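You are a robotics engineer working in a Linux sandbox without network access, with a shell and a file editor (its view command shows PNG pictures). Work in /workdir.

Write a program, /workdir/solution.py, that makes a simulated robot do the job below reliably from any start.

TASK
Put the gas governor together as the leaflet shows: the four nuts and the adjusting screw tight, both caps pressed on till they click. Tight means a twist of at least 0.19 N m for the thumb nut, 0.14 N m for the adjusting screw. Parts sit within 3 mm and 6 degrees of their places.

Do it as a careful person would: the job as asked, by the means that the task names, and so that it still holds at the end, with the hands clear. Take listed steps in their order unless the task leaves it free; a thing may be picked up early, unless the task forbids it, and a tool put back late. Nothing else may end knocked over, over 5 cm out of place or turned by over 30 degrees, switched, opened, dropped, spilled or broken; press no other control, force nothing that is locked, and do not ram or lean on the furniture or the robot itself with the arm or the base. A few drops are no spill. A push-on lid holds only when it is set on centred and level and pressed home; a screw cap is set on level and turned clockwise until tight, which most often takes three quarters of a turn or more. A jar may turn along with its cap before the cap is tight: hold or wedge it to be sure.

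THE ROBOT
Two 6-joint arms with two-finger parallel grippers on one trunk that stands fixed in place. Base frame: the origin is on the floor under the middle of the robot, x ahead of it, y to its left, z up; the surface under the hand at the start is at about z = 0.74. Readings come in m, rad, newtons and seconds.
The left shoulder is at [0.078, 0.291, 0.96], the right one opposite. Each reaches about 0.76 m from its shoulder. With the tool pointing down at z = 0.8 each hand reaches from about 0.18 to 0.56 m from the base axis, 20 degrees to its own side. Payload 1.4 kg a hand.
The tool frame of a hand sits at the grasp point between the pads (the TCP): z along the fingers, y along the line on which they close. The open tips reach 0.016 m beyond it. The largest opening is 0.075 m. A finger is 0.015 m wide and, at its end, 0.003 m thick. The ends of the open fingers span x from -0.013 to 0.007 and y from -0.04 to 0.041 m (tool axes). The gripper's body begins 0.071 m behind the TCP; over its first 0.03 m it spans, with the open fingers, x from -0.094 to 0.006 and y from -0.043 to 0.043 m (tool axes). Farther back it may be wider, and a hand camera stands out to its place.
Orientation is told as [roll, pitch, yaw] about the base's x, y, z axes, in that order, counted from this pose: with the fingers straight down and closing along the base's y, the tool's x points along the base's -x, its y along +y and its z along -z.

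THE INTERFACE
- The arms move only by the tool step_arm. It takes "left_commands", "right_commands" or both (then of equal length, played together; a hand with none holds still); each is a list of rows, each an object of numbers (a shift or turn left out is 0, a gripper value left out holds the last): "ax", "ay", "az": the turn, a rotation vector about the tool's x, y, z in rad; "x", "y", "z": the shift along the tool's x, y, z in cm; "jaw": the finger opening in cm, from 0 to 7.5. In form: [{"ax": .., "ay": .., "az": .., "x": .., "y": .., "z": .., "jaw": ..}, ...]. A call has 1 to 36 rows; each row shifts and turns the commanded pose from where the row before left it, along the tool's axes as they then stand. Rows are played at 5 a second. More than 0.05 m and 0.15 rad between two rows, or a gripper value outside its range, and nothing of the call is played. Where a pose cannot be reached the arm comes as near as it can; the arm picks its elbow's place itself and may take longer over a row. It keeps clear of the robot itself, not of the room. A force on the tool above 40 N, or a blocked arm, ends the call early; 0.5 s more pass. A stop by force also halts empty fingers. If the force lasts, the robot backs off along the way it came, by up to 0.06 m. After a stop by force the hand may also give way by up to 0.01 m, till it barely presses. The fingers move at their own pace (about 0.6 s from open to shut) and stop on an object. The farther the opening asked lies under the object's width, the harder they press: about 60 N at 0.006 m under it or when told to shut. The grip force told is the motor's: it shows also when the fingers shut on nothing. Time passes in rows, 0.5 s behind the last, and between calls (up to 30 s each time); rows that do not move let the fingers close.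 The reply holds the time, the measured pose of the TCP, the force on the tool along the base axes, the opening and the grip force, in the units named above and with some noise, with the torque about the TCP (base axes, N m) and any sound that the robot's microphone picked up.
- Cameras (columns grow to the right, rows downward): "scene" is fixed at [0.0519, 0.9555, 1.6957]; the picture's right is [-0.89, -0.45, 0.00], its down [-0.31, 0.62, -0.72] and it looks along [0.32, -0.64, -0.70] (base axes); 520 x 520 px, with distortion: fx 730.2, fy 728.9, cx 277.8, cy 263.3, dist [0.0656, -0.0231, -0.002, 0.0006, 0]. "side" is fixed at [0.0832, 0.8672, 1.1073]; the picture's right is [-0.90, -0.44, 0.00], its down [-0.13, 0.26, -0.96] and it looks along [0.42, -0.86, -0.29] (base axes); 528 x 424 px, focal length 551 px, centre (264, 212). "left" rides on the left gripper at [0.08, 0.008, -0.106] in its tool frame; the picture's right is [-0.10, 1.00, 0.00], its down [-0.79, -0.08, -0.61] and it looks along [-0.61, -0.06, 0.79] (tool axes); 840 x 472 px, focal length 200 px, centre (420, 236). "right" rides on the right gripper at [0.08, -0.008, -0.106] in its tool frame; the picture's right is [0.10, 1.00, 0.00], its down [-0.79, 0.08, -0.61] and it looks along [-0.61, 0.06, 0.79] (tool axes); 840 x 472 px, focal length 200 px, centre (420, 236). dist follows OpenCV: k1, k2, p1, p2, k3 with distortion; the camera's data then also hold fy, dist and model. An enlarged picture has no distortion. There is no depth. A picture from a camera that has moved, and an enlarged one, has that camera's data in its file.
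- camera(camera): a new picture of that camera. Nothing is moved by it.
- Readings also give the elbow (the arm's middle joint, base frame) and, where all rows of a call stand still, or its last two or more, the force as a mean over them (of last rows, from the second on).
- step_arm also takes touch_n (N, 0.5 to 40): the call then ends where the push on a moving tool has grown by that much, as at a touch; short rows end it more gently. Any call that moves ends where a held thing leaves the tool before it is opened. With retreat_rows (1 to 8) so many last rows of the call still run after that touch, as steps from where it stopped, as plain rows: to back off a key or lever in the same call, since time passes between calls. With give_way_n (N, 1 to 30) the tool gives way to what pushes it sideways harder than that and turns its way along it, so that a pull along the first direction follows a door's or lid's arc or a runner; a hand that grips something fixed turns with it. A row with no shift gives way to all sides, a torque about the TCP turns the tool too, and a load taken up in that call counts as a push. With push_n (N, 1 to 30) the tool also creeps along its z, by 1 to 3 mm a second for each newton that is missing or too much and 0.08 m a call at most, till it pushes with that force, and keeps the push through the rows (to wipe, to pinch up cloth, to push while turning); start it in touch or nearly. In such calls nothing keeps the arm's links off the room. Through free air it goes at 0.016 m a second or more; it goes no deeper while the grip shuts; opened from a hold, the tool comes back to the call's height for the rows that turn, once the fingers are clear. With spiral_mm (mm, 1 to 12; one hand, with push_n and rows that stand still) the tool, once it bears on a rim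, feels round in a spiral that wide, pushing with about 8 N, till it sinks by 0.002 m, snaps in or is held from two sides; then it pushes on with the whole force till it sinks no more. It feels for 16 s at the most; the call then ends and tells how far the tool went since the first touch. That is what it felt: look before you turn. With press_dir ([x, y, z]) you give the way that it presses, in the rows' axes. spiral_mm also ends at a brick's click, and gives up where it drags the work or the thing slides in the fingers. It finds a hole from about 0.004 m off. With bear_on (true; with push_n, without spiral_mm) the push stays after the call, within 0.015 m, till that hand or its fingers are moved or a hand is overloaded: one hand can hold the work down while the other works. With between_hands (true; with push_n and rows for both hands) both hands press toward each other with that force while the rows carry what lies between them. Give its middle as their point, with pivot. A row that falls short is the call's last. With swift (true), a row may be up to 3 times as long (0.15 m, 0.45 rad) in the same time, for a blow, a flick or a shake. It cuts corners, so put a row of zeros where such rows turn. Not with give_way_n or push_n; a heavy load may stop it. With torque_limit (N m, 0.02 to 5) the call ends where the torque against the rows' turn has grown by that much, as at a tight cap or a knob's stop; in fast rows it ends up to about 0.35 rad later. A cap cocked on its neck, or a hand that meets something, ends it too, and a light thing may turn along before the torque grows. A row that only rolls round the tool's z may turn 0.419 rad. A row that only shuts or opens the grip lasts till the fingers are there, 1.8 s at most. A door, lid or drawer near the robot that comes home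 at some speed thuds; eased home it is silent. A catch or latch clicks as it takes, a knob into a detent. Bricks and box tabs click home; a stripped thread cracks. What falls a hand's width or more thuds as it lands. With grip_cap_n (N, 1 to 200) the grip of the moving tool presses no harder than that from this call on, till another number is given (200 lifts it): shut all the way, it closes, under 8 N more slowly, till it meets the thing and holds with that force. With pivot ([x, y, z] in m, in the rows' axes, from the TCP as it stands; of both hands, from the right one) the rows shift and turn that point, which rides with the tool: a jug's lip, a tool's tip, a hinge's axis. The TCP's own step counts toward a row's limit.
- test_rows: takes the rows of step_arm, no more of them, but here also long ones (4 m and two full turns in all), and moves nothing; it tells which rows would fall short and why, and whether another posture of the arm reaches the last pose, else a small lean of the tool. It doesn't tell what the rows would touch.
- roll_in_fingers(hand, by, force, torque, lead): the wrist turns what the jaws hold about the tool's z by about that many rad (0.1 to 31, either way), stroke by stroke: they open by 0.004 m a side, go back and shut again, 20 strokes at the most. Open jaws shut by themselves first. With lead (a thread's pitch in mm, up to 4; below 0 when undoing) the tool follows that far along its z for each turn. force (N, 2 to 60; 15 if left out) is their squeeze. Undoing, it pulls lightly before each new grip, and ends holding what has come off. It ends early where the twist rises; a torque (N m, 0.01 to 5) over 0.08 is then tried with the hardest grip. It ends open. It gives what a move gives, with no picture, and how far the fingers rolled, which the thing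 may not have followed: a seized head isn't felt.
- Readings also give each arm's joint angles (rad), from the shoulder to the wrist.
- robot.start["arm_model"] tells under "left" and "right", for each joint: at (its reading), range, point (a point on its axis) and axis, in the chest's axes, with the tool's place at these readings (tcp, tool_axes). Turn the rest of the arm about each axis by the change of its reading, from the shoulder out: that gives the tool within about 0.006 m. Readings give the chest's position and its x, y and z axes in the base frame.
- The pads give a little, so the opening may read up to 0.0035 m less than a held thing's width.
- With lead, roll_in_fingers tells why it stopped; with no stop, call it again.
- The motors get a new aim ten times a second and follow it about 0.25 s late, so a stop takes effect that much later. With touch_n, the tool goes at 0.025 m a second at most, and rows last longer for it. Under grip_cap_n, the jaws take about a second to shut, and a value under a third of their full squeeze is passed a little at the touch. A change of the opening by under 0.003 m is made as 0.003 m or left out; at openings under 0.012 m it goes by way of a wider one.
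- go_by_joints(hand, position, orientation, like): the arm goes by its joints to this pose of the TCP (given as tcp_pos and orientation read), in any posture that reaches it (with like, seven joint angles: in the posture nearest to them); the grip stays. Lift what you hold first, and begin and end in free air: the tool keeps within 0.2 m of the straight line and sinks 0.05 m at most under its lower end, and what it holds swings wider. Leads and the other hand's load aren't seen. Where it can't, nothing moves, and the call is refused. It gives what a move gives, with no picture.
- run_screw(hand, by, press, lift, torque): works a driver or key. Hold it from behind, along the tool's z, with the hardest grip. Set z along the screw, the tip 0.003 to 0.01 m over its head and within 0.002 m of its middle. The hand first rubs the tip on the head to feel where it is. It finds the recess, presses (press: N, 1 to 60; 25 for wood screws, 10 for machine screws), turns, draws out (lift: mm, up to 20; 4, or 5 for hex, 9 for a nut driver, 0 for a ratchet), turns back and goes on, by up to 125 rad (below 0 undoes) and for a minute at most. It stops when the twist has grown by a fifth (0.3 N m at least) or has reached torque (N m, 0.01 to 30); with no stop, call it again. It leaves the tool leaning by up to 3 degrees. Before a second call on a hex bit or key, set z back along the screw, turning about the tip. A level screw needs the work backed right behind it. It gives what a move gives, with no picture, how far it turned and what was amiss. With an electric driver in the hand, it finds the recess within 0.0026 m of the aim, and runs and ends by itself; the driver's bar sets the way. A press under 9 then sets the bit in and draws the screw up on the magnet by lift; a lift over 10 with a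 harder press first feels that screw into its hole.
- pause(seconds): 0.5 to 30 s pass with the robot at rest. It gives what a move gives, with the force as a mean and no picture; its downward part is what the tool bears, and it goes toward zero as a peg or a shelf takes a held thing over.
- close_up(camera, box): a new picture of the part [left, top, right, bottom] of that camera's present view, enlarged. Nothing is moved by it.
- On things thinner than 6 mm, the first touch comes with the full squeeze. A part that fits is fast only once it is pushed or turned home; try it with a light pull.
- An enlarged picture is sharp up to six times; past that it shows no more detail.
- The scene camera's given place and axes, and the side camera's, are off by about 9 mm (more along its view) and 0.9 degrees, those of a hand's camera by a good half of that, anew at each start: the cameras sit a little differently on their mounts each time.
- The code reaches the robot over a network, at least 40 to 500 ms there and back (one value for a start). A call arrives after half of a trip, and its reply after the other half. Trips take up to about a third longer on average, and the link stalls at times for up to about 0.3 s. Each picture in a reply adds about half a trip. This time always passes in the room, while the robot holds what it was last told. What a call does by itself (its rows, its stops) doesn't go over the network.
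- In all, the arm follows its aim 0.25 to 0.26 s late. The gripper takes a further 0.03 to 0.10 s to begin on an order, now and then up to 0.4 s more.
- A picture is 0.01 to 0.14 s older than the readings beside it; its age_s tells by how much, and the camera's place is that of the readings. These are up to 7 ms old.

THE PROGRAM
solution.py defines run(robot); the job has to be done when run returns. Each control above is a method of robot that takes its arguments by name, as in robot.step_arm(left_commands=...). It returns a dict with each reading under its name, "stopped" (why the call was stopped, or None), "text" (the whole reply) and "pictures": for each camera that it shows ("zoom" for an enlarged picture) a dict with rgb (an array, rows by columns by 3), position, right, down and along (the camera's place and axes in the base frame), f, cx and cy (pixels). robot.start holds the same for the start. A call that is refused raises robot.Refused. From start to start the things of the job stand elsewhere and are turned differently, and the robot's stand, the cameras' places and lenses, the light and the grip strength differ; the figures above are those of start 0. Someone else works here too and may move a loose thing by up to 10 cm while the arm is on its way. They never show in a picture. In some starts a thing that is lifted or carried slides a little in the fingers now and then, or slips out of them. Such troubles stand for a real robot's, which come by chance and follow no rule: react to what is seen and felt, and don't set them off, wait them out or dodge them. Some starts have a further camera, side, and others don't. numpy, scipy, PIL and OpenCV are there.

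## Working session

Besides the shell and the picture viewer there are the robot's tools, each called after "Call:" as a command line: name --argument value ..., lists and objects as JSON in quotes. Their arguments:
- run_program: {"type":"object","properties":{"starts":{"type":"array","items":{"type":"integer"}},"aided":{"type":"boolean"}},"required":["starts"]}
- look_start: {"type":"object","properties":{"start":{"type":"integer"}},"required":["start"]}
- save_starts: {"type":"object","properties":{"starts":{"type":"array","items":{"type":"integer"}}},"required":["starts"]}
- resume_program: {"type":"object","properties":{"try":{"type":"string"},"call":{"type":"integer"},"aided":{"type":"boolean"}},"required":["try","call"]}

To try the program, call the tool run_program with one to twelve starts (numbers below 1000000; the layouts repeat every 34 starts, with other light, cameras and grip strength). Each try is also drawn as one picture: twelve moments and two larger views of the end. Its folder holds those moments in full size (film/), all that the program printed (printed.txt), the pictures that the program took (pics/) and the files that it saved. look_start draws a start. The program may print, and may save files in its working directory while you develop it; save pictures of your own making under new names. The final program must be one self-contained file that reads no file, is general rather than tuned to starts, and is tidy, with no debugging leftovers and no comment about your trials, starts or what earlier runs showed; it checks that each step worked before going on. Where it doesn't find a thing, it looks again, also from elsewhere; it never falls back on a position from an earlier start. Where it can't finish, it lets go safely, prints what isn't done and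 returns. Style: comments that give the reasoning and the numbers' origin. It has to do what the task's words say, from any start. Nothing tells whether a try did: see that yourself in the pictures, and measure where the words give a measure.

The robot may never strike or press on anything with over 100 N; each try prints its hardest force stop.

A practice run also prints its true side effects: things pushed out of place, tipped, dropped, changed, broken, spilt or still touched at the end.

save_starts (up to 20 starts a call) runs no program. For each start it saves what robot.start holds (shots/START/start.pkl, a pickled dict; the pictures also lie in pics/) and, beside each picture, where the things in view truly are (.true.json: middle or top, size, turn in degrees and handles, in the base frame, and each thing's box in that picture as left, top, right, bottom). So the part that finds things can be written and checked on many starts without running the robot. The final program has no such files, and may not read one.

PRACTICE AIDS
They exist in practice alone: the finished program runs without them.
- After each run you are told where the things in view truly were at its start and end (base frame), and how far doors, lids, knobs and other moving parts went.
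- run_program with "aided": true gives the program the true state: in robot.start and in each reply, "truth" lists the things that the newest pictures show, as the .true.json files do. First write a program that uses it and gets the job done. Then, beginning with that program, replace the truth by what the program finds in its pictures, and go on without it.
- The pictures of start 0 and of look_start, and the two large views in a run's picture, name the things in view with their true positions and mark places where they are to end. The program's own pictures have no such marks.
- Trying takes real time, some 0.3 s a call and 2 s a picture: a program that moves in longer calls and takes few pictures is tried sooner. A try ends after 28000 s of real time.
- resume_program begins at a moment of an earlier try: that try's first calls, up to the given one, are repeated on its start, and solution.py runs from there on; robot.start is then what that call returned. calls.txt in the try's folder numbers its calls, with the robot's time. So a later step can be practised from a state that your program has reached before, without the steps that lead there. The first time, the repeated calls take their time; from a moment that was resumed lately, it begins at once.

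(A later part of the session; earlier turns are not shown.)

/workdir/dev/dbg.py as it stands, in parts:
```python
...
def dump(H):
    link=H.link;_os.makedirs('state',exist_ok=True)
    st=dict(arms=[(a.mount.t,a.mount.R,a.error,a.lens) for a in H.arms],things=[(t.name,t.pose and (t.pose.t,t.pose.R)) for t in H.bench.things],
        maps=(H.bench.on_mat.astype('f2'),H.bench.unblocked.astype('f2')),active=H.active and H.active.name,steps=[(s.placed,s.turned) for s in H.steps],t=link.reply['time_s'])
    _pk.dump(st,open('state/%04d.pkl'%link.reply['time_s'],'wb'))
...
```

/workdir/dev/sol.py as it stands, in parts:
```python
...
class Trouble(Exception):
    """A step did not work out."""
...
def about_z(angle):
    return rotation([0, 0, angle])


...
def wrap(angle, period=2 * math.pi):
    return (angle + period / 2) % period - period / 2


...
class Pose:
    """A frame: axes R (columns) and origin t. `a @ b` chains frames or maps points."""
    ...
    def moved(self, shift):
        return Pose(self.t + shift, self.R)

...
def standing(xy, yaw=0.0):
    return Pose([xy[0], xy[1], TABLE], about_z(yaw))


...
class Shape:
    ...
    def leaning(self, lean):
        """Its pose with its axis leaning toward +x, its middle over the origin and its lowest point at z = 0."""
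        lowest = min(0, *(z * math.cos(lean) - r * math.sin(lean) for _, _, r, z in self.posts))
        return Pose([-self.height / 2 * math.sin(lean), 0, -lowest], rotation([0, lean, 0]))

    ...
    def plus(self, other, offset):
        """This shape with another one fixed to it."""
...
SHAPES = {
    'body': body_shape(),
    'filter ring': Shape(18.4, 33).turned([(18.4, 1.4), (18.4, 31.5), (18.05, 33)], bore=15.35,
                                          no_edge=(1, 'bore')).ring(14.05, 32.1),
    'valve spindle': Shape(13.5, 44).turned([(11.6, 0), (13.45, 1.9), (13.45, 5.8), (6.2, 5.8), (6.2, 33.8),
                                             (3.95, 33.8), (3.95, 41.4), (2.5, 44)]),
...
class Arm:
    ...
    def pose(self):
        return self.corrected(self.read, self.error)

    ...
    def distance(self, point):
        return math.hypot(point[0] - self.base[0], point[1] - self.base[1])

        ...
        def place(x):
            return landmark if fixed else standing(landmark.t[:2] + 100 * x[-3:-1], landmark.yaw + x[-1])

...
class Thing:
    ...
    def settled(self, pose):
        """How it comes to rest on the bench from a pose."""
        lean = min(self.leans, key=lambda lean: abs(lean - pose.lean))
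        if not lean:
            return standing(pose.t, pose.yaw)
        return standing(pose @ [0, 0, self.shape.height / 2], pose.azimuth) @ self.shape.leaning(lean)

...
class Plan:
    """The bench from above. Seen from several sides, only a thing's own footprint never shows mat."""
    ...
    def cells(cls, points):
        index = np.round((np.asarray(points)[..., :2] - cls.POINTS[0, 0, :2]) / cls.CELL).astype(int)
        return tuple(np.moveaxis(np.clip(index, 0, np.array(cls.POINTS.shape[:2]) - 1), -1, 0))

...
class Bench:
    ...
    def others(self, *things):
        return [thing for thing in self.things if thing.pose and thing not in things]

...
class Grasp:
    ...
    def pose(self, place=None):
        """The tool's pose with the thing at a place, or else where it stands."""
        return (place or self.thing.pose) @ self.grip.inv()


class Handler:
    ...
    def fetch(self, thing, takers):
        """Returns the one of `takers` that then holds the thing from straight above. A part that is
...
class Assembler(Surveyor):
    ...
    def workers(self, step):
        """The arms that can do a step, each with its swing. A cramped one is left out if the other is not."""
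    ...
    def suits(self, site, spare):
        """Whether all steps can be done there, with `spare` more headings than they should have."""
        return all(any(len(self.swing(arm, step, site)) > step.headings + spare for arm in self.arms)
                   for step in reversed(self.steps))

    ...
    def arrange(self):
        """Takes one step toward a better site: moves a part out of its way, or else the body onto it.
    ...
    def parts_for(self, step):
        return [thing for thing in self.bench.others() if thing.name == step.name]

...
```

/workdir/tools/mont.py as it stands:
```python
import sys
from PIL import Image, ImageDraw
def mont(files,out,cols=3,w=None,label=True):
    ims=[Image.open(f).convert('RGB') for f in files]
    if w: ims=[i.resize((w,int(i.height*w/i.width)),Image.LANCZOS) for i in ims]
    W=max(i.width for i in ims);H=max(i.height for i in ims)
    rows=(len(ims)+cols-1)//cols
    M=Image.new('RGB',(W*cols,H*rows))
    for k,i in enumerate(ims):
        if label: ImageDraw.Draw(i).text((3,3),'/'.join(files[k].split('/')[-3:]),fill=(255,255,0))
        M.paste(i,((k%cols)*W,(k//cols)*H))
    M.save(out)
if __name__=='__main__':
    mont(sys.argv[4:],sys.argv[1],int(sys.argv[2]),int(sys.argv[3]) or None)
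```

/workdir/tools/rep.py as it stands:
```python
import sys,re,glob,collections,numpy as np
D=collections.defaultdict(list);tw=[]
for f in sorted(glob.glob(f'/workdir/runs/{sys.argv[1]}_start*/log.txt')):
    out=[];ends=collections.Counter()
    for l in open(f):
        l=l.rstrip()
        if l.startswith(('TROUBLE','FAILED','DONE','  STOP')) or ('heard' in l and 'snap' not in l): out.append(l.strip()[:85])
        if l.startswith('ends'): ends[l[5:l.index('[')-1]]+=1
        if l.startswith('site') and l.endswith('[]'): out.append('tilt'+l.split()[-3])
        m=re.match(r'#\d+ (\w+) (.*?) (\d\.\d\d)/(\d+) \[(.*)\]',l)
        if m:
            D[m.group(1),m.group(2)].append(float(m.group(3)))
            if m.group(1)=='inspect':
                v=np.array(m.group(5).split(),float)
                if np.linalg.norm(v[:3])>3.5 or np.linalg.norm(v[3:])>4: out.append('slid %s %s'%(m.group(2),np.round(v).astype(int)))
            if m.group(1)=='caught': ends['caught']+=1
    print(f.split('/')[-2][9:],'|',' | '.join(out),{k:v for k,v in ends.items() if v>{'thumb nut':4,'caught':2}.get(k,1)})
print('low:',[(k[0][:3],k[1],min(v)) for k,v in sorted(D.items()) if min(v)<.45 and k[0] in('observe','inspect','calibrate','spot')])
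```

```bash
cd /workdir; python3 tools/rep.py 058 | grep -v "^10[24] \|^114" | cut -c1-330; for k in 102 104 114; do echo "=== $k"; grep -E "TROUBLE|^site|^shift|>>|STOP|STEP|twists|FAILED" runs/058_start$k/log.txt | cut -c1-150 | sed -E 's/ +/ /g' | tail -24; done
```

```text
106 | DONE 1800.2 real 1734 {}
108 | tilt0 | DONE 1998.9 real 1850 {}
111 | tilt0 | DONE 2363.4 real 2022 {'spring button': 2}
117 | tilt0 | DONE 2417.1 real 2071 {}
118 | tilt37 | slid thumb nut [ 2  0 -1  0  4  0] | DONE 2262.7 real 1921 {}
119 | tilt22 | DONE 2370.5 real 2055 {}
120 | tilt0 | >> t1218 heard: thud | STOP t1218 stopped in row 9 (left hand): the held thing left the tool; the commanded  | TROUBLE the thumb nut is not in the fingers 1218.9 | DONE 2095.7 real 2014 {'filter ring': 4}
121 | tilt0 | >> t1249 heard: thud | STOP t1249 stopped in row 5 (right hand): the held thing left the tool; the commanded | TROUBLE the thumb nut is not in the fingers 1250.2 | TROUBLE the test point cap is not where it was 1935.0 | DONE 2161.3 real 1946 {'filter ring': 6}
139 | tilt0 | TROUBLE the dust cap is not where it was 1942.6 | DONE 2117.8 real 1962 {}
low: [('cal', 'right', 0.25), ('ins', 'diaphragm', 0.41), ('obs', 'body', 0.34), ('obs', 'dust cap', 0.04), ('obs', 'filter ring', 0.03), ('obs', 'test point cap', 0.02), ('spo', 'body', 0.34)]
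=== 102
twists [ 0.00 0.01 0.05 0.05 0.04 0.03 0.07 0.04 -0.01 0.03 0.03 0.04 0.05 0.04 0.04 0.03 0.05]
TROUBLE the thumb nut does not get tight 1564.2
STEP thumb nut 1564.2
twists [0.00 0.06 0.02 0.04 0.04 0.04 0.05 0.04 0.03 0.02 0.03 0.04 0.04 0.02 0.07 0.02 0.05]
twists [0.00 0.07 0.07 0.04 0.04 0.06 0.07 0.05 0.07 0.06 0.04 0.03 0.04 0.06 0.07 0.04 0.04]
twists [0.00 0.03 0.03 0.06 0.06 0.04 0.08 0.05 0.02 0.05 0.05 0.05 0.05 0.04 0.06 0.04 0.06]
twists [ 0.00 0.05 0.02 0.03 0.05 0.04 0.03 0.07 0.03 0.07 0.06 -0.01 0.07 0.05 0.05 0.05 0.03]
twists [0.00 0.03 0.03 0.04 0.06 0.03 0.03 0.01 0.00 0.02 0.04 0.01 0.02 0.06 0.07 0.07 0.05]
TROUBLE the thumb nut does not get tight 1819.8
STEP thumb nut 1819.8
twists [ 0.00 0.04 0.04 0.06 0.03 -0.01 0.06 0.05 0.04 0.09 0.05 0.01 0.02 0.03 0.06 0.06 0.04]
twists [ 0.00 0.01 0.05 0.05 0.02 0.03 0.08 0.03 0.06 0.05 0.03 -0.01 0.03 0.03 0.04 0.01 0.04]
twists [ 0.00 0.06 -0.03 0.04 0.04 0.05 0.03 0.10 0.04 0.03 0.05 0.07 0.04 0.05 0.05 0.03 0.04]
twists [0.00 0.05 0.04 0.04 0.06 0.01 0.05 0.06 0.09 0.04 0.03 0.05 0.01 0.02 0.05 0.06 0.07]
twists [0.00 0.03 0.05 0.01 0.01 0.05 0.04 0.04 0.01 0.05 0.04 0.06 0.05 0.04 0.06 0.02 0.04]
TROUBLE the thumb nut does not get tight 2071.5
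STEP thumb nut 2071.5
twists [0.00 0.07 0.05 0.02 0.03 0.02 0.03 0.03 0.03 0.04 0.02 0.06 0.04 0.04 0.05 0.02 0.07]
twists [0.00 0.00 0.05 0.02 0.02 0.08 0.04 0.03 0.05 0.05 0.03 0.06 0.06 0.03 0.07 0.06 0.02]
twists [0.00 0.01 0.00 0.08 0.04 0.04 0.07 0.04 0.07 0.04 0.04 0.03 0.04 0.02 0.06 0.02 0.10]
twists [ 0.00 0.06 0.05 0.03 0.04 0.05 -0.01 0.04 0.04 0.02 0.05 0.05 0.04 0.07 0.06 0.04 0.07]
twists [0.00 0.03 0.02 0.07 0.07 0.08 0.05 0.00 0.05 0.05 0.03 0.04 0.03 0.04 0.03 0.04 0.04]
TROUBLE the thumb nut does not get tight 2327.3
FAILED Trouble('the thumb nut does not get tight') 2327.3 real 2499
=== 104
site [312.00 52.00 740.00] -90 left 0 58 ['filter ring']
shift filter ring [255.60 111.65] [245.00 -50.00] 0 0 right 0
site [312.00 52.00 740.00] -90 left 0 58 []
STEP filter ring 320.8
TROUBLE the filter ring is not where it was 331.0
STEP filter ring 390.4
TROUBLE the filter ring could not be brought within reach 390.4
STEP filter ring 390.4
TROUBLE the filter ring could not be brought within reach 390.4
STEP filter ring 390.4
TROUBLE the filter ring could not be brought within reach 390.4
STEP filter ring 390.4
TROUBLE the filter ring could not be brought within reach 390.4
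STEP filter ring 390.4
TROUBLE the filter ring could not be brought within reach 390.4
FAILED Trouble('the filter ring could not be brought within reach') 390.4 real 454
=== 114
shift diaphragm [439.98 71.12] [440.00 70.00] 0 0 left 0
shift diaphragm [439.40 70.80] [440.00 70.00] 0 0 left 0
shift diaphragm [440.04 70.51] [440.00 70.00] 0 0 left 0
shift diaphragm [440.82 70.27] [440.00 70.00] 0 0 left 0
TROUBLE the diaphragm could not be brought within reach 1437.5
STEP diaphragm 1437.5
shift diaphragm [438.77 70.71] [440.00 70.00] 0 0 left 0
shift diaphragm [440.32 70.20] [440.00 70.00] 0 0 left 0
shift diaphragm [438.86 70.96] [440.00 70.00] 0 0 left 0
shift diaphragm [440.47 70.39] [440.00 70.00] 0 0 left 0
shift diaphragm [438.85 70.67] [440.00 70.00] 0 0 left 0
shift diaphragm [441.02 70.69] [440.00 70.00] 0 0 left 0
shift diaphragm [440.63 69.65] [440.00 70.00] 0 0 left 0
TROUBLE the diaphragm could not be brought within reach 1650.5
STEP diaphragm 1650.5
shift diaphragm [440.21 70.21] [440.00 70.00] 0 0 left 0
shift diaphragm [439.99 70.86] [440.00 70.00] 0 0 left 0
shift diaphragm [441.08 69.70] [440.00 70.00] 0 0 left 0
shift diaphragm [440.31 69.49] [440.00 70.00] 0 0 left 0
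shift diaphragm [439.49 70.31] [440.00 70.00] 0 0 left 0
shift diaphragm [439.03 71.22] [440.00 70.00] 0 0 left 0
shift diaphragm [440.75 70.30] [440.00 70.00] 0 0 left 0
TROUBLE the diaphragm could not be brought within reach 1856.7
FAILED Trouble('the diaphragm could not be brought within reach') 1856.7 real 1472
```

```bash
cd /workdir; awk '/STEP cover/{f=1} f' runs/058_start102/log.txt | grep -vE "sink|lower" | cut -c1-140 | sed -E 's/ +/ /g' | awk '/STEP thumb/{n++} n>=2' | head -60; echo; grep -E "TROUBLE|^site|^shift|>>|STOP|STEP" runs/058_start114/log.txt | cut -c1-130 | sed -E 's/ +/ /g' | head -24
```

```text
STEP thumb nut 860.7
shift thumb nut [614.14 147.66] [470.00 190.00] 0 0 left 37
#124 observe thumb nut 0.69/141 [-0.67 0.76 -1.02 -0.00]
#125 observe thumb nut 0.67/137 [-0.37 0.28 -0.45 -0.00]
t877 l shut p [607.03 148.26 757.61] F [-0.80 0.90 0.50] w23.2 g29 
#126 inspect thumb nut 0.66/112 [ 0.02 -0.45 -0.64 0.50 0.32 -0.38]
#127 inspect thumb nut 0.61/113 [-0.15 -0.08 0.27 0.12 0.07 -0.09]
#128 observe thumb nut 0.66/141 [ 0.66 -0.81 -0.89 -0.00]
#129 observe thumb nut 0.71/155 [-0.75 -0.15 -0.82 -0.00]
#130 observe thumb nut 0.71/155 [-0.23 -0.84 0.45 0.00]
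t910 l shut p [471.57 188.07 758.78] F [-0.30 0.80 1.50] w22.6 g28 
#131 inspect thumb nut 0.71/121 [ 0.25 -0.26 0.10 0.08 0.81 -0.00]
 STOP t914 stopped in row 5 (left hand): the held thing left the tool; the commanded pose is now the measured one
TROUBLE the thumb nut is not in the fingers 915.0
#132 examine thumb nut 0.60/156 [440.31 161.44 736.28 0.39 0.53 0.60]
surveyed 964.7 [('thumb nut', [623.0, 91.0]), ('thumb nut', [551.0, -191.0]), ('adjusting screw', [354.0, -38.0]), ('dust cap', [371.0, -224
STEP thumb nut 964.7
#133 observe thumb nut 0.66/155 [-0.40 -0.86 -4.03 -0.00]
#134 observe thumb nut 0.59/155 [ 0.11 -0.95 -0.52 0.00]
t981 l shut p [440.34 159.55 754.78] F [ 1.50 -0.80 2.20] w22.6 g28 
#135 inspect thumb nut 0.62/119 [ 0.52 0.00 -0.04 0.14 0.68 -0.00]
#136 inspect thumb nut 0.66/119 [ 0.09 -0.02 -0.15 0.07 0.05 -0.00]
#137 observe body 0.51/840 [ 1.84 -1.05 0.99 0.20]
#138 inspect thumb nut 0.66/120 [ 0.17 -0.02 -0.21 0.12 0.22 -0.00]
#139 observe body 0.52/631 [-1.15 -0.27 0.31 0.00]
#140 observe body 0.56/634 [-0.26 -0.08 -0.01 -0.10]
ends thumb nut [ 0.13 -0.29 -1.61] [0 0]
TRUE thumb nut [-0.00 -1.00 54.00] seat 54 tilt 180 rel 123 body [363.00 280.00] 86.0
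#141 observe body 0.38/788 [0.29 1.19 0.34 0.22]
#142 observe body 0.41/788 [0.22 1.20 0.47 0.21]
#143 sight thumb nut 0.46/144 [-39.74 -38.68 50.98 60.00 3.69]
#144 observe body 0.54/886 [-0.33 0.65 -0.55 -0.14]
#145 observe body 0.51/853 [-0.65 -0.06 -0.27 0.03]
#146 observe body 0.48/846 [-0.60 -0.25 -0.14 -0.09]
TRUE thumb nut [ 1.00 -1.00 54.00] seat 54 tilt 180 rel 123 body [363.00 280.00] 86.0
#147 observe body 0.53/854 [-0.64 0.46 0.13 0.06]
twists [0.00 0.03 0.07 0.05 0.02 0.02 0.05 0.04 0.03 0.08 0.03 0.05 0.03 0.05 0.02 0.04 0.03]
#148 observe body 0.45/708 [-0.21 0.63 0.24 0.68]
twists [0.00 0.06 0.06 0.01 0.02 0.02 0.04 0.02 0.04 0.03 0.06 0.03 0.02 0.04 0.03 0.01 0.05]
#149 observe body 0.50/711 [-0.08 0.26 0.18 0.08]
twists [0.00 0.04 0.03 0.03 0.06 0.04 0.07 0.01 0.08 0.04 0.07 0.04 0.09 0.08 0.02 0.06 0.09]
#150 observe body 0.50/714 [-0.48 0.19 -0.23 0.01]
twists [0.00 0.04 0.04 0.06 0.04 0.05 0.04 0.05 0.06 0.02 0.03 0.06 0.05 0.09 0.09 0.05 0.03]
#151 observe body 0.50/713 [-0.72 0.16 0.16 -0.05]
twists [0.00 0.04 0.04 0.06 0.02 0.05 0.06 0.03 0.04 0.05 0.03 0.02 0.06 0.06 0.03 0.09 0.05]
TROUBLE the thumb nut does not get tight 1311.0
STEP thumb nut 1311.0
#152 observe body 0.54/983 [-0.48 0.47 -0.67 -0.56]
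#153 observe body 0.55/872 [-1.15 -0.26 0.65 -0.07]
#154 observe body 0.53/840 [-0.78 -0.28 -0.23 -0.26]
TRUE thumb nut [-0.00 0.00 54.00] seat 54 tilt 180 rel 38 body [363.00 281.00] 86.0
#155 observe body 0.52/855 [-0.37 0.10 0.20 -0.01]
twists [0.00 0.01 0.06 0.02 0.03 0.05 0.04 0.05 0.06 0.06 0.01 0.09 0.08 0.02 0.01 0.03 0.00]
#156 observe body 0.47/724 [ 0.00 0.44 -0.15 0.70]
twists [ 0.00 0.01 0.05 -0.01 0.03 0.06 0.02 0.04 0.02 0.05 0.02 0.04 0.04 0.06 0.06 0.06 0.04]
#157 observe body 0.49/707 [-0.28 0.90 0.14 0.06]
twists [ 0.00 0.06 0.01 0.03 0.02 0.06 0.03 -0.02 0.06 0.03 0.04 0.05 0.04 0.03 0.05 0.03 0.05]
#158 observe body 0.50/717 [-0.66 -0.03 0.13 0.01]
twists [0.00 0.04 0.03 0.04 0.07 0.05 0.04 0.08 0.04 0.09 0.05 0.09 0.06 0.04 0.06 0.04 0.05]
#159 observe body 0.49/706 [-0.40 -0.20 0.07 -0.05]

site [360.00 -8.00 740.00] 0 left 48 34 ['cover', 'thumb nut']
shift cover [403.12 -47.48] [ 590.00 -260.00] 0 0 right 22
site [360.00 -8.00 740.00] 0 left 48 34 ['thumb nut']
shift thumb nut [301.97 37.30] [260.00 70.00] 0 0 left 0
site [360.00 -8.00 740.00] 0 left 48 34 []
 STOP t293 stopped in row 8 (left hand): the held thing left the tool; the commanded pose is now the measured one
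TROUBLE the body is not in the fingers 294.4
site [360.00 -8.00 740.00] 0 left 48 34 []
 STOP t387 stopped in row 4 (left hand): the held thing left the tool; the commanded pose is now the measured one
TROUBLE the body is not in the fingers 388.2
STEP filter ring 439.2
STEP valve spindle 495.8
shift valve spindle [578.96 225.85] [470.00 190.00] 0 0 left 37
STEP diaphragm 576.5
shift diaphragm [340.27 328.79] [440.00 70.00] 0 0 left 0
shift diaphragm [439.28 71.16] [440.00 70.00] 0 0 left 0
shift diaphragm [438.00 70.29] [440.00 70.00] 0 0 left 0
shift diaphragm [439.72 70.45] [440.00 70.00] 0 0 left 0
shift diaphragm [440.89 69.73] [440.00 70.00] 0 0 left 0
shift diaphragm [439.86 69.76] [440.00 70.00] 0 0 left 0
shift diaphragm [440.39 70.02] [440.00 70.00] 0 0 left 0
TROUBLE the diaphragm could not be brought within reach 793.2
STEP diaphragm 793.2
shift diaphragm [440.75 70.28] [440.00 70.00] 0 0 left 0
```

```bash
cd /workdir; cat > dev/q11.py <<'EOF'
"""offline planner under random moves and drops: q11.py PART(0|1) SEED [P]"""
from sol import *
import sol,pickle,glob,sys,json,time,re,copy
np.set_printoptions(precision=0,suppress=True,linewidth=170)
class R: pass
def load(H,D):
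    for a,(t,Rm,e,l) in zip(H.arms,D['arms']): a.error=e
    H.bench.things=[Thing(n,p and Pose(*p)) for n,p in D['things']];H.bench.body=[t for t in H.bench.things if t.name=='body'][0]
    H.bench.on_mat,H.bench.unblocked=[m.astype(float) for m in D['maps']]
def states():
    S={}
    for d in sorted(glob.glob('/workdir/runs/05[58]_start*')+glob.glob('/workdir/runs/06*_start*')):
        f=sorted(glob.glob(d+'/state/*.pkl'))
        if f and int(f[0][-8:-4])<330: S[int(d.split('start')[1])%34]=f[0]
    return S
class Fake(Assembler):
    P=0.3
    def fits(self,thing,pose):
        t=Thing(thing.name,pose);p=t.posts
        if (self.bench.on_mat[Plan.cells(p)]-p[:,2]).min()<8: return False
        o=np.vstack([x.posts for x in self.bench.others(thing)]+[np.zeros(4)])
        return (np.linalg.norm(p[:,None,:2]-o[:,:2],axis=2)-p[:,None,2]-o[:,2]).min()>8
    def disturb(self,t):
        if self.moves<1 and rng.random()<self.P:
            for _ in range(20):
                p=t.pose.moved(rng.uniform(30,100)*about_z(rng.uniform(0,6.3))[:,0])
                if self.fits(t,p): t.pose=p;self.moves+=1;self.n.append('MOVED');raise Trouble('moved')
    def pick(self,g):
        self.disturb(g.thing)
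        g.arm.grasp=g;self.bench.things.remove(g.thing);self.n.append(g.thing.name[:3]+g.arm.name[0].upper()+('%d'%round(math.degrees(g.tilt)) if g.tilt else ''))
    def set_down(self,arm,place):
        t=arm.held;end=t.settled(place.moved([*rng.normal(0,1.5,2),0]))
        self.bench.things.append(t);arm.grasp=None
        if self.moves<1 and rng.random()<self.P/2:
            k=rng.random();p=standing(t.pose.t*k+end.t*(1-k),end.yaw+k*wrap(t.pose.yaw-end.yaw))
            if len(t.leans)>1 and rng.random()<0.3: p=standing(p.t,rng.uniform(0,6.28))@t.shape.leaning(rng.choice(t.leans[1:]))
            if self.fits(t,p): t.pose=p;self.moves+=1;self.n.append('DROP%d'%math.degrees(p.lean));raise Trouble('moved')
        t.pose=end;self.n[-1]+='>%d,%d'%tuple(end.t[:2])
    def push(self,arm,thing,start,way,*a):
        self.n.append('push');thing.pose=thing.pose.moved(way)
if __name__=='__main__':
  part,seed=int(sys.argv[1]),int(sys.argv[2]);n=bad=0;T0=time.time();picks=0
  for s,f in sorted(states().items())[part::2]:
    rng=np.random.default_rng(100*seed+s)
    r=R();r.start=pickle.load(open('/workdir/shots/0/start.pkl','rb'))
    H=Fake(r);load(H,pickle.load(open(f,'rb')));b=H.bench.body;H.P=float(sys.argv[3]) if sys.argv[3:] else .6
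    while H.steps:
        st=H.steps[0];H.n=[];H.moves=0;why=None
        for tries in range(3):
            try:
                for _ in range(10 if b.shape is SHAPES['body'] else 0):
                    if H.suits(b.pose,2) or not H.arrange(): break
                arms=list(H.workers(st))
                p=min(H.parts_for(st),key=lambda t:min(a.distance(t.pose.t) for a in arms))
                a=H.fetch(p,arms);a.grasp=None;why=None;break
            except Trouble as t:
                if str(t)!='moved': why=str(t)
        n+=H.moves;picks+=len(H.n)
        if why:
            bad+=1;p=min(H.parts_for(st),key=lambda t:min(a.distance(t.pose.t) for a in H.arms)) if 'no hand' in why else p
            print(s,seed,why[:22],p.pose.t[:2],round(math.degrees(p.pose.lean)),'body',b.pose.t[:2],round(math.degrees(b.pose.yaw)),[a.name[0] for a in arms],'|',' '.join(H.n)[-110:],flush=True)
            pickle.dump(dict(arms=[(0,0,a.error,0) for a in H.arms],things=[(t.name,t.pose and (t.pose.t,t.pose.R)) for t in H.bench.things],maps=(H.bench.on_mat.astype('f2'),H.bench.unblocked.astype('f2')),left=len(H.steps)),open(f'/tmp/case_{s}_{seed}_{len(H.steps)}.pkl','wb'))
            H.bench.things.remove(p)
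        b.shape=b.shape.plus(st.shape,(*st.at,st.seat));H.steps=H.steps[1:]
  print('disturbances',n,'bad',bad,'picks',picks,'time',round(time.time()-T0))
EOF
rm -f /tmp/case_*; cd dev; (timeout 560 python3 q11.py 0 1 > /tmp/q0.txt 2>&1 &  timeout 560 python3 q11.py 1 1 > /tmp/q1.txt 2>&1; wait); cat /tmp/q0.txt /tmp/q1.txt
```

```text
disturbances 92 bad 0 picks 289 time 142
1 1 the thumb nut could no [701.  36.] 0 body [393. 178.] 1 ['l'] | MOVED
3 1 the adjusting screw co [ 193. -171.] 0 body [342.  99.] -35 ['l', 'r'] | MOVED
disturbances 89 bad 2 picks 259 time 112
```

```bash
cd /workdir/dev; cp sol.py /tmp/sol_base.py; for p in 0 1; do (for s in 2 3 4 5; do python3 q11.py $p $s 0.8; done > /tmp/q$p.txt 2>&1 &) ; done; cd ..; python3 tools/mont.py view/m.jpg 3 560 runs/058_start102/dbg/{129,131,132,133,135,143}.jpg
```

```text
(no output)
```

View /workdir/view/m.jpg

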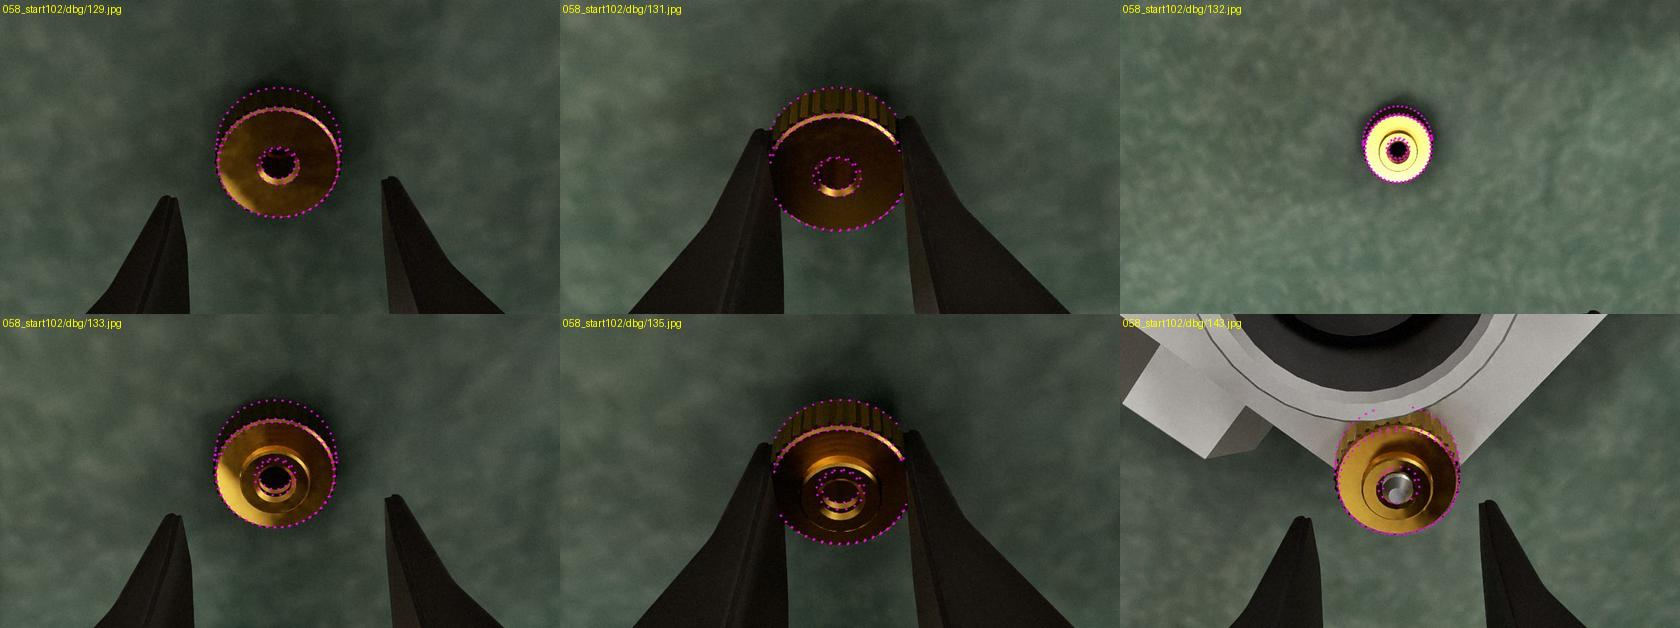

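```bash
cd /workdir; cat dev/e16.py; ls runs/058_start106/state | head -3; cat /tmp/q0.txt /tmp/q1.txt
```

```text
def true_of(H,name,near):
    T=[t for t in truth_now(H) if t['name']==name]
    if not T: return None
    t=min(T,key=lambda t:np.linalg.norm(1000*np.array(t['centre'][:2])-near[:2]))
    return t['tilt'],np.round(1000*np.array(t['centre'])-near,1)
def mid(th): return th.pose@[0,0,th.shape.height/2]
def topple(H,th):
    gs=H.grasps(th,H.arms,RIGHTING,H.bench.others(th))
    for g in gs: g.lay(RIGHTING.sum()-g.tilt)
    gs=[g for g in gs if g.posture.lean>th.pose.lean+1]
    return H.carry(gs,H.arms,False)
def run(robot):
    H=Assembler(robot);H.calibrate();H.survey()
    jobs=[('valve spindle',1),('thumb nut',2),('adjusting screw',1),('spring',1),('test point cap',2),('dust cap',2),('spring button',2),('adjusting screw',2),('thumb nut',1)]
    k=int(abs(robot.start['left_wrist_force'][0]*10+robot.start['right_tcp_pos'][0]*1e4))%len(jobs)
    for rnd in range(1):
        done=[]
        for name,n in (jobs+jobs)[k:k+4]:
            c=[t for t in H.bench.others() if t.name==name and t not in done and not t.toppled]
            if not c: continue
            th=min(c,key=lambda t:min(a.distance(t.pose.t) for a in H.arms))
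            say('TOPPLE',name,n)
            try:
                for i in range(n):
                    if not topple(H,th):
                        H.shift(th,H.arms,True)
                        if not topple(H,th): say('NO WAY');break
                    say('TRUE toppled',name,round(math.degrees(th.pose.lean)),true_of(H,name,mid(th)))
            except Trouble as e:
                say('TROUBLE in toppling',e)
                try: H.empty_hands()
                except Trouble: pass
            done.append(th)
        for th in done:
            if th in H.bench.things: th.pose=None
        for sw in (0,.2):
            if H.bench.missing(): H.survey(sw)
        for th in done:
            for attempt in range(3):
                if not th.pose: H.survey(.1*attempt)
                if not th.pose: say('NOT FOUND',th.name);continue
                say('RIGHT',th.name,round(math.degrees(th.pose.lean)),H.link.reply['time_s'])
                try:
                    H.empty_hands()
                    a=H.fetch(th,H.arms);place=standing(th.pose.t,th.pose.yaw);H.set_down(a,place)
                    say('TRUE righted',th.name,true_of(H,th.name,mid(th)));break
                except Trouble as e: say('TROUBLE',e)
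    H.leave();say('DONE')
0195.pkl
0253.pkl
0342.pkl
```

```bash
cd /workdir; cat /tmp/q0.txt /tmp/q1.txt; ps aux | grep q11 | head; wc -l src/*
```

```text
agent    11712  0.0  0.0   4320  2644 ?        S    11:53   0:00 grep q11
   110 src/10_geometry.py
   235 src/20_shapes.py
   195 src/30_fitting.py
   249 src/40_arm.py
   182 src/50_bench.py
   376 src/60_handling.py
   189 src/70_survey.py
   498 src/80_assembly.py
  2034 total
```

```bash
cd /workdir; cat src/10_geometry* src/20_shapes*
```

```text
"""Puts the gas governor together as its leaflet shows.

The arms' readings are some degrees off and the fits leave under a millimetre, so everything is done by
sight: outlines of the parts are fitted to the pictures of the hands' cameras. The program

1. finds the body, and calibrates both arms by looking at it from several sides;
2. maps the bench and finds the other parts;
3. moves the body, if need be, to where the hands can turn all four nuts;
4. fetches each part in turn, measures it in the fingers and the governor under it, sets it in, and checks it
   by sight, height, twist or click.

A part that was moved, has slipped or has toppled is looked for and taken again.
"""
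import math
from contextlib import contextmanager

import cv2
import numpy as np
from scipy import ndimage
from scipy.optimize import least_squares

# Lengths are in mm and angles in rad throughout; the robot's m and cm are converted in Arm.
TABLE = 740.0  # height of the bench, from the task
UP = np.array([0.0, 0.0, 1.0])


class Trouble(Exception):
    """A step did not work out."""


# ---------------------------------------------------------------- rigid motions

def rotation(vector):
    return cv2.Rodrigues(np.asarray(vector, float))[0]


def rotvec(matrix):
    """Rotation vector of a matrix; OpenCV's own rounds small turns off to zero."""
    axis = 0.5 * np.array([matrix[2, 1] - matrix[1, 2], matrix[0, 2] - matrix[2, 0], matrix[1, 0] - matrix[0, 1]])
    sine, cosine = np.linalg.norm(axis), 0.5 * (np.trace(matrix) - 1)
    if cosine < -0.9:
        return cv2.Rodrigues(np.ascontiguousarray(matrix))[0].ravel()
    return axis * (math.atan2(sine, cosine) / sine if sine > 1e-9 else 1.0)


def about_z(angle):
    return rotation([0, 0, angle])


def unit(v):
    v = np.asarray(v, float)
    return v / (np.linalg.norm(v, axis=-1, keepdims=True) + 1e-12)


def wrap(angle, period=2 * math.pi):
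    return (angle + period / 2) % period - period / 2


def orthonormal(matrix):
    u, _, v = np.linalg.svd(np.array(matrix, float))
    return u @ v


class Pose:
    """A frame: axes R (columns) and origin t. `a @ b` chains frames or maps points."""

    def __init__(self, t=(0, 0, 0), R=None):
        self.t = np.array(t, float)
        self.R = np.eye(3) if R is None else np.array(R, float)

    def __matmul__(self, other):
        if isinstance(other, Pose):
            return Pose(self.R @ other.t + self.t, self.R @ other.R)
        return np.asarray(other, float) @ self.R.T + self.t

    def inv(self):
        return Pose(-self.R.T @ self.t, self.R.T)

    def moved(self, shift):
        return Pose(self.t + shift, self.R)

    def raised(self, height):
        return self.moved(UP * height)

    @property
    def yaw(self):
        return math.atan2(self.R[1, 0] - self.R[0, 1], self.R[0, 0] + self.R[1, 1])

    @property
    def azimuth(self):
        """The way that its z leans."""
        return math.atan2(self.R[1, 2], self.R[0, 2])

    @property
    def lean(self):
        return math.acos(np.clip(self.R[2, 2], -1, 1))


def standing(xy, yaw=0.0):
    return Pose([xy[0], xy[1], TABLE], about_z(yaw))


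def pointing_down(heading, tilt=0.0):
    """Tool axes with the camera looking along `heading`, the fingers leaning that way by `tilt`."""
    return about_z(heading) @ rotation([0, -tilt, 0]) @ np.diag([-1.0, 1.0, -1.0])


def heading_of(tool):
    return math.atan2(-tool.R[0, 1], tool.R[1, 1])


# ---------------------------------------------------------------- shapes
# All sizes were measured in enlarged pictures of the parts. A part's frame has its origin in the
# middle of its foot and z up its axis, the way it stands on the bench and sits in the governor.

SKIN = 0.2  # solids are shrunk by this much, so that an edge is not hidden by its own faces


class Shape:
    """Edges that show in pictures, and the solid that hides what lies behind it."""

    def __init__(self, radius, height, symmetry=0.0):
        self.radius, self.height, self.symmetry = radius, height, symmetry  # symmetry 0: round
        self.edges, self.walls, self.solids = [], [], []
        self.posts = []  # upright cylinders (x, y, radius, top) that together wrap it

    @property
    def size(self):
        """Radius of the ball round its middle that holds it."""
        return math.hypot(self.radius, self.height / 2)

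    @property
    def yaw_doubt(self):
        return 0.1 if self.symmetry else 1e-4

    def yaws(self, turn, step=0.05, lean=0.0):
        """The turns about the vertical that are worth trying, up to `turn` either way."""
        return np.arange(-turn, turn + step / 2, step) if self.symmetry or math.sin(lean) > 0.7 else [0.0]

    def doubts(self, pose, shift, lean):
        """Sigmas along its own axes when it is at rest: its height is known better than its place, and
        it turns only about the vertical."""
        up = abs(pose.R[2])
        return np.r_[shift * (1 - 0.6 * up), lean + 0.15 * up[:2], self.yaw_doubt]

    def leaning(self, lean):
        """Its pose with its axis leaning toward +x, its middle over the origin and its lowest point at z = 0."""
        lowest = min(0, *(z * math.cos(lean) - r * math.sin(lean) for _, _, r, z in self.posts))
        return Pose([-self.height / 2 * math.sin(lean), 0, -lowest], rotation([0, lean, 0]))

    def line(self, a, b, spacing=3.0):
        a, b = np.array(a, float), np.array(b, float)
        n = max(2, round(np.linalg.norm(b - a) / spacing))
        along = 0.06 + 0.88 * (np.arange(n) + 0.5) / n
        self.edges.append(np.c_[a + along[:, None] * (b - a), np.tile(unit(b - a), (n, 1))])
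        return self

    def polygon(self, corners, z, spacing=3.0):
        for a, b in zip(corners, np.roll(corners, -1, 0)):
            self.line([*a, z], [*b, z], spacing)
        return self

    def ring(self, r, z, at=(0, 0)):
        n = int(np.clip(4 * r, 12, 56))
        a = (np.arange(n) + 0.5) * 2 * np.pi / n
        c, s = np.cos(a), np.sin(a)
        self.edges.append(np.c_[at[0] + r * c, at[1] + r * s, np.full(n, z), -s, c, 0 * a])
        return self

    def turned(self, profile, bore=0.0, at=(0, 0), no_edge=()):
        """A round solid from its (radius, height) corners, bottom to top, with a bore through it."""
        radii, heights = np.array(profile, float).T
        for i, (r, z) in enumerate(profile):
            self.posts.append((*at, r, z))
            if i not in no_edge:
                self.ring(r, z, at)
            if i and r == radii[i - 1] and z - heights[i - 1] > 3:
                self.walls.append((*at, r, heights[i - 1], z))
        if bore and 'bore' not in no_edge:
            self.ring(bore, heights[-1], at)
        steps = heights + 1e-4 * np.arange(len(heights))

        def solid(x, y, z):
            r = np.hypot(x - at[0], y - at[1])
            return (r < np.interp(z + SKIN, steps, radii, 0, 0) - SKIN) & (r > (bore + SKIN if bore else -1))
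        self.solids.append(solid)
        return self

    def plate(self, half, thickness, hole=0.0, hollow=lambda r, z: False):
        """A square with 6 mm cut off its corners, and holes for the studs."""
        cut = half - 6
        corners = [(half, cut), (cut, half), (-cut, half), (-half, cut),
                   (-half, -cut), (-cut, -half), (cut, -half), (half, -cut)]
        self.polygon(corners, thickness)
        self.posts += [(x * k, y * k, half - 39 * k + 1, thickness) for x, y in STUDS for k in (0.5, 1)]
        self.posts.append((0, 0, half, thickness))
        if thickness > 3:
            self.polygon(corners, 0, 8.0)
        if thickness > 20:
            for corner in corners:
                self.line([*corner, 0], [*corner, thickness], 6.0)
        for stud in STUDS if hole else []:
            self.ring(hole, thickness, stud)
        self.solids.append(lambda x, y, z: (np.maximum(abs(x), abs(y)) < half - SKIN)
                           & (abs(x) + abs(y) < half + cut - SKIN) & (z > 0) & (z < thickness - SKIN)
                           & np.logical_not(hollow(np.hypot(x, y), z)))
        return self

    def plus(self, other, offset):
        """This shape with another one fixed to it."""
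        dx, dy, dz = offset
        both = Shape(self.radius, max(self.height, dz + other.height), self.symmetry)
        both.edges = self.edges + [e + [dx, dy, dz, 0, 0, 0] for e in other.edges]
        both.walls = self.walls + [(x + dx, y + dy, r, a + dz, b + dz) for x, y, r, a, b in other.walls]
        both.posts = self.posts + [(x + dx, y + dy, r, top + dz) for x, y, r, top in other.posts]
        both.solids = self.solids + [lambda x, y, z: other.contains(np.stack([x - dx, y - dy, z - dz], -1))]
        return both

    def squashed(self, along, factor):
        """This shape, made narrower in one direction."""
        narrow = np.eye(3) + (factor - 1) * np.outer(along, along)
        thin = Shape(self.radius, self.height, self.symmetry)
        thin.edges = [np.c_[e[:, :3] @ narrow, unit(e[:, 3:] @ narrow)] for e in self.edges]
        thin.solids = [lambda x, y, z: self.contains(np.stack([x, y, z], -1) @ np.linalg.inv(narrow))]
        return thin

    def contains(self, points):
        near = ((np.hypot(points[..., 0], points[..., 1]) < self.radius + 1)
                & (points[..., 2] > -1) & (points[..., 2] < self.height + 1))
        inside = np.zeros(near.shape, bool)
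        x, y, z = points[near].T
        inside[near] = np.any([solid(x, y, z) for solid in self.solids], 0)
        return inside

    def blocks(self):
        """Points whose convex hull wraps it."""
        return [np.vstack(self.edges)[:, :3]]

    def outline(self, eye):
        """Points and directions of all edges, with the cylinders' flanks as seen from `eye`."""
        flanks = Shape(0, 0)
        for x, y, r, z0, z1 in self.walls:
            dx, dy = eye[0] - x, eye[1] - y
            half = math.acos(min(1.0, r / (math.hypot(dx, dy) + 1e-9)))
            for a in math.atan2(dy, dx) + np.array([half, -half]):
                foot = x + r * math.cos(a), y + r * math.sin(a)
                flanks.line([*foot, z0], [*foot, z1], 2.2)
        rows = np.vstack(self.edges + flanks.edges)
        return rows[:, :3], rows[:, 3:]


STUDS = [(39.0, 39.0), (-39.0, 39.0), (-39.0, -39.0), (39.0, -39.0)]
STUD_TOP = 70.0
NIPPLE = (64.0, 0.0)  # the test point, on the port along the body's +x
NIPPLE_TOP = 54.0


def body_shape():
    body = Shape(78, STUD_TOP, 2 * math.pi)
    body.plate(50, 46, hollow=lambda r, z: ((r < 33) & (z > 38 - SKIN)) | ((r < 19 + SKIN) & (z > 12)))
    recess = [(33 * math.cos(a), 33 * math.sin(a)) for a in np.arange(16) * math.pi / 8]
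    body.polygon(recess, 46, 4.0).polygon(recess, 38, 4.0).ring(18.9, 38)
    for stud in STUDS:
        body.turned([(3, 46), (3, 68), (1.7, STUD_TOP)], at=stud, no_edge=(0, 1))
    hexagon = [(21 * math.cos(a), 20 + 21 * math.sin(a)) for a in np.arange(6) * math.pi / 3]
    for side in (1, -1):
        body.posts.append((56 * side, 0, 27, 38))
        for a, b in zip(hexagon, np.roll(hexagon, 1, 0)):
            body.line([50 * side, *a], [73.9 * side, *a], 4.0).line([73.9 * side, *a], [73.9 * side, *b], 4.0)
    body.solids.append(lambda x, y, z: (abs(x) > 49) & (abs(x) < 73.9 - SKIN) & (abs(z - 20) < 18.2 - SKIN)
                       & (0.866 * abs(y) + 0.5 * abs(z - 20) < 18.2 - SKIN))
    return body.turned([(6.5, 38), (6.5, 42), (3.9, 42), (3.9, 52.5), (2.9, NIPPLE_TOP)], at=NIPPLE,
                       no_edge=(0, 1, 2, 3))


SHAPES = {
    'body': body_shape(),
    'filter ring': Shape(18.4, 33).turned([(18.4, 1.4), (18.4, 31.5), (18.05, 33)], bore=15.35,
                                          no_edge=(1, 'bore')).ring(14.05, 32.1),
    'valve spindle': Shape(13.5, 44).turned([(11.6, 0), (13.45, 1.9), (13.45, 5.8), (6.2, 5.8), (6.2, 33.8),
                                             (3.95, 33.8), (3.95, 41.4), (2.5, 44)]),
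    'diaphragm': Shape(66, 19.5, math.pi / 2).plate(49.5, 2, hole=3.6).turned(
        [(13.4, 2), (13.4, 14), (7.9, 14), (7.9, 17.8), (6.45, 19.5)]),
    'spring': Shape(12, 38).turned([(11.55, 1.7), (11.55, 36.3)], bore=8.5),
    'spring button': Shape(13, 15).turned([(8, 0), (8, 5), (13, 5), (13, 13), (11.5, 15)], no_edge=(0, 1)),
    'cover': Shape(67, 71, math.pi / 2).plate(50, 6, hole=3.3, hollow=lambda r, z: r < 15).turned(
        [(34.8, 6), (17.85, 20.7), (17.85, 70.5)], bore=14.3),
    'thumb nut': Shape(12.6, 13).turned([(6.5, 0), (6.5, 3), (11.6, 3), (12.6, 4.3), (12.6, 11.5), (12.1, 12.25),
                                         (11.75, 13)], bore=4.1, no_edge=(1, 2, 4)).ring(3.28, 12),
    'adjusting screw': Shape(14.4, 25).turned([(13, 0), (14.4, 1.4), (14.4, 10.9), (12.6, 10.9), (12.6, 23),
                                               (12.15, 23.9), (11, 25)], no_edge=(3, 4)),
    'dust cap': Shape(21.6, 27).turned([(21.55, 0), (21.55, 25.4), (20, 27)]),
    'test point cap': Shape(7.5, 18).turned([(7.5, 0.3), (7.5, 16), (6, 18)]),
}


class Gripper:
    """The hand in the tool frame: two triangular plates, straight on the camera's side, and their slide."""

    TIP = 16.0
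    THICKNESS = [0, 27, 61, 70], [2.7, 7.6, 20.6, 23]  # of a finger, by the height over its tip
    BACK = [0, 21, 46, 58, 66], [6.5, 22.4, 46.4, 64, 94]  # how far it reaches along -x there
    size, height = 86.0, -100.0  # a ball of this radius, half that far up, holds all that the camera sees of it

    def __init__(self, opening):
        self.half = opening / 2

    def outline(self):
        drawn = Shape(45, 0)
        for side in (1, -1):
            outer = [(6, 2.64, 15), (5.74, 7.61, -11.5), (7.1, 20.6, -45)]
            inner = [(5, 0.19, 16), (-6.45, 0.17, 16), (-22.4, 0.18, -5), (-46.4, 2.15, -30)]
            apex = [(5.5, 1.0, 15.6), (5.5, 2.0, 15.6)]
            for chain, spacing in ((outer, 2.0), (inner, 2.5), (apex, 0.25)):
                points = [(x, side * (self.half + y), z) for x, y, z in chain]
                    drawn.line(a, b, spacing)
        return drawn

    def contains(self, points, margin=0.6):
        x, out, up = points[..., 0], abs(points[..., 1]) - self.half, self.TIP - points[..., 2]
        finger = ((up > -margin) & (out > 0.4 - margin) & (out < np.interp(up, *self.THICKNESS) + margin)
                  & (x < 6.3 + margin) & (x > -np.interp(up, *self.BACK) - margin))
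        return finger | (up > 69 - margin) & (out < max(23, 45 - self.half) + margin) & (x < 8 + margin)

    def hull(self):
        """Points on the fingers, the slide, the wrist and the camera with its rod."""
        points = []
        for up in (0, 5, 10, 16, 23, 31, 40, 49, 58, 66):
            back, thickness = np.interp(up, *self.BACK), np.interp(up, *self.THICKNESS)
            points += [(x, side * (self.half + out), self.TIP - up) for side in (1, -1) for out in (0, thickness)
                       for x in np.linspace(-back, 6, int(back / 12) + 3)]
        points += [(x, y, -68) for x in np.linspace(-94, 8, 8) for y in np.linspace(-48, 48, 7)]
        points += [(-44 + 50 * math.cos(a), 50 * math.sin(a), z) for a in np.arange(8) * math.pi / 4
                   for z in (-110, -170)]
        points += [(x, y, -112 + z) for x, z in ((20, 10), (45, 10), (65, 0), (76, 16), (87, 23), (98, 12), (109, 0))
                   for y in (-26, -9, 9, 26)]
        return np.array(points, float)

    def blocks(self):
        """The convex pieces that hide the view from the hand's camera: each finger, and all behind them."""
        points = self.hull()
        fingers = points[points[:, 2] > -60]
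        slide = [(x, y, z) for x, z in ((8, -52), (-100, -48), (-100, -150), (8, -130)) for y in (-62, 62)]
        return fingers[fingers[:, 1] > 0], fingers[fingers[:, 1] < 0], np.array(slide, float)
```

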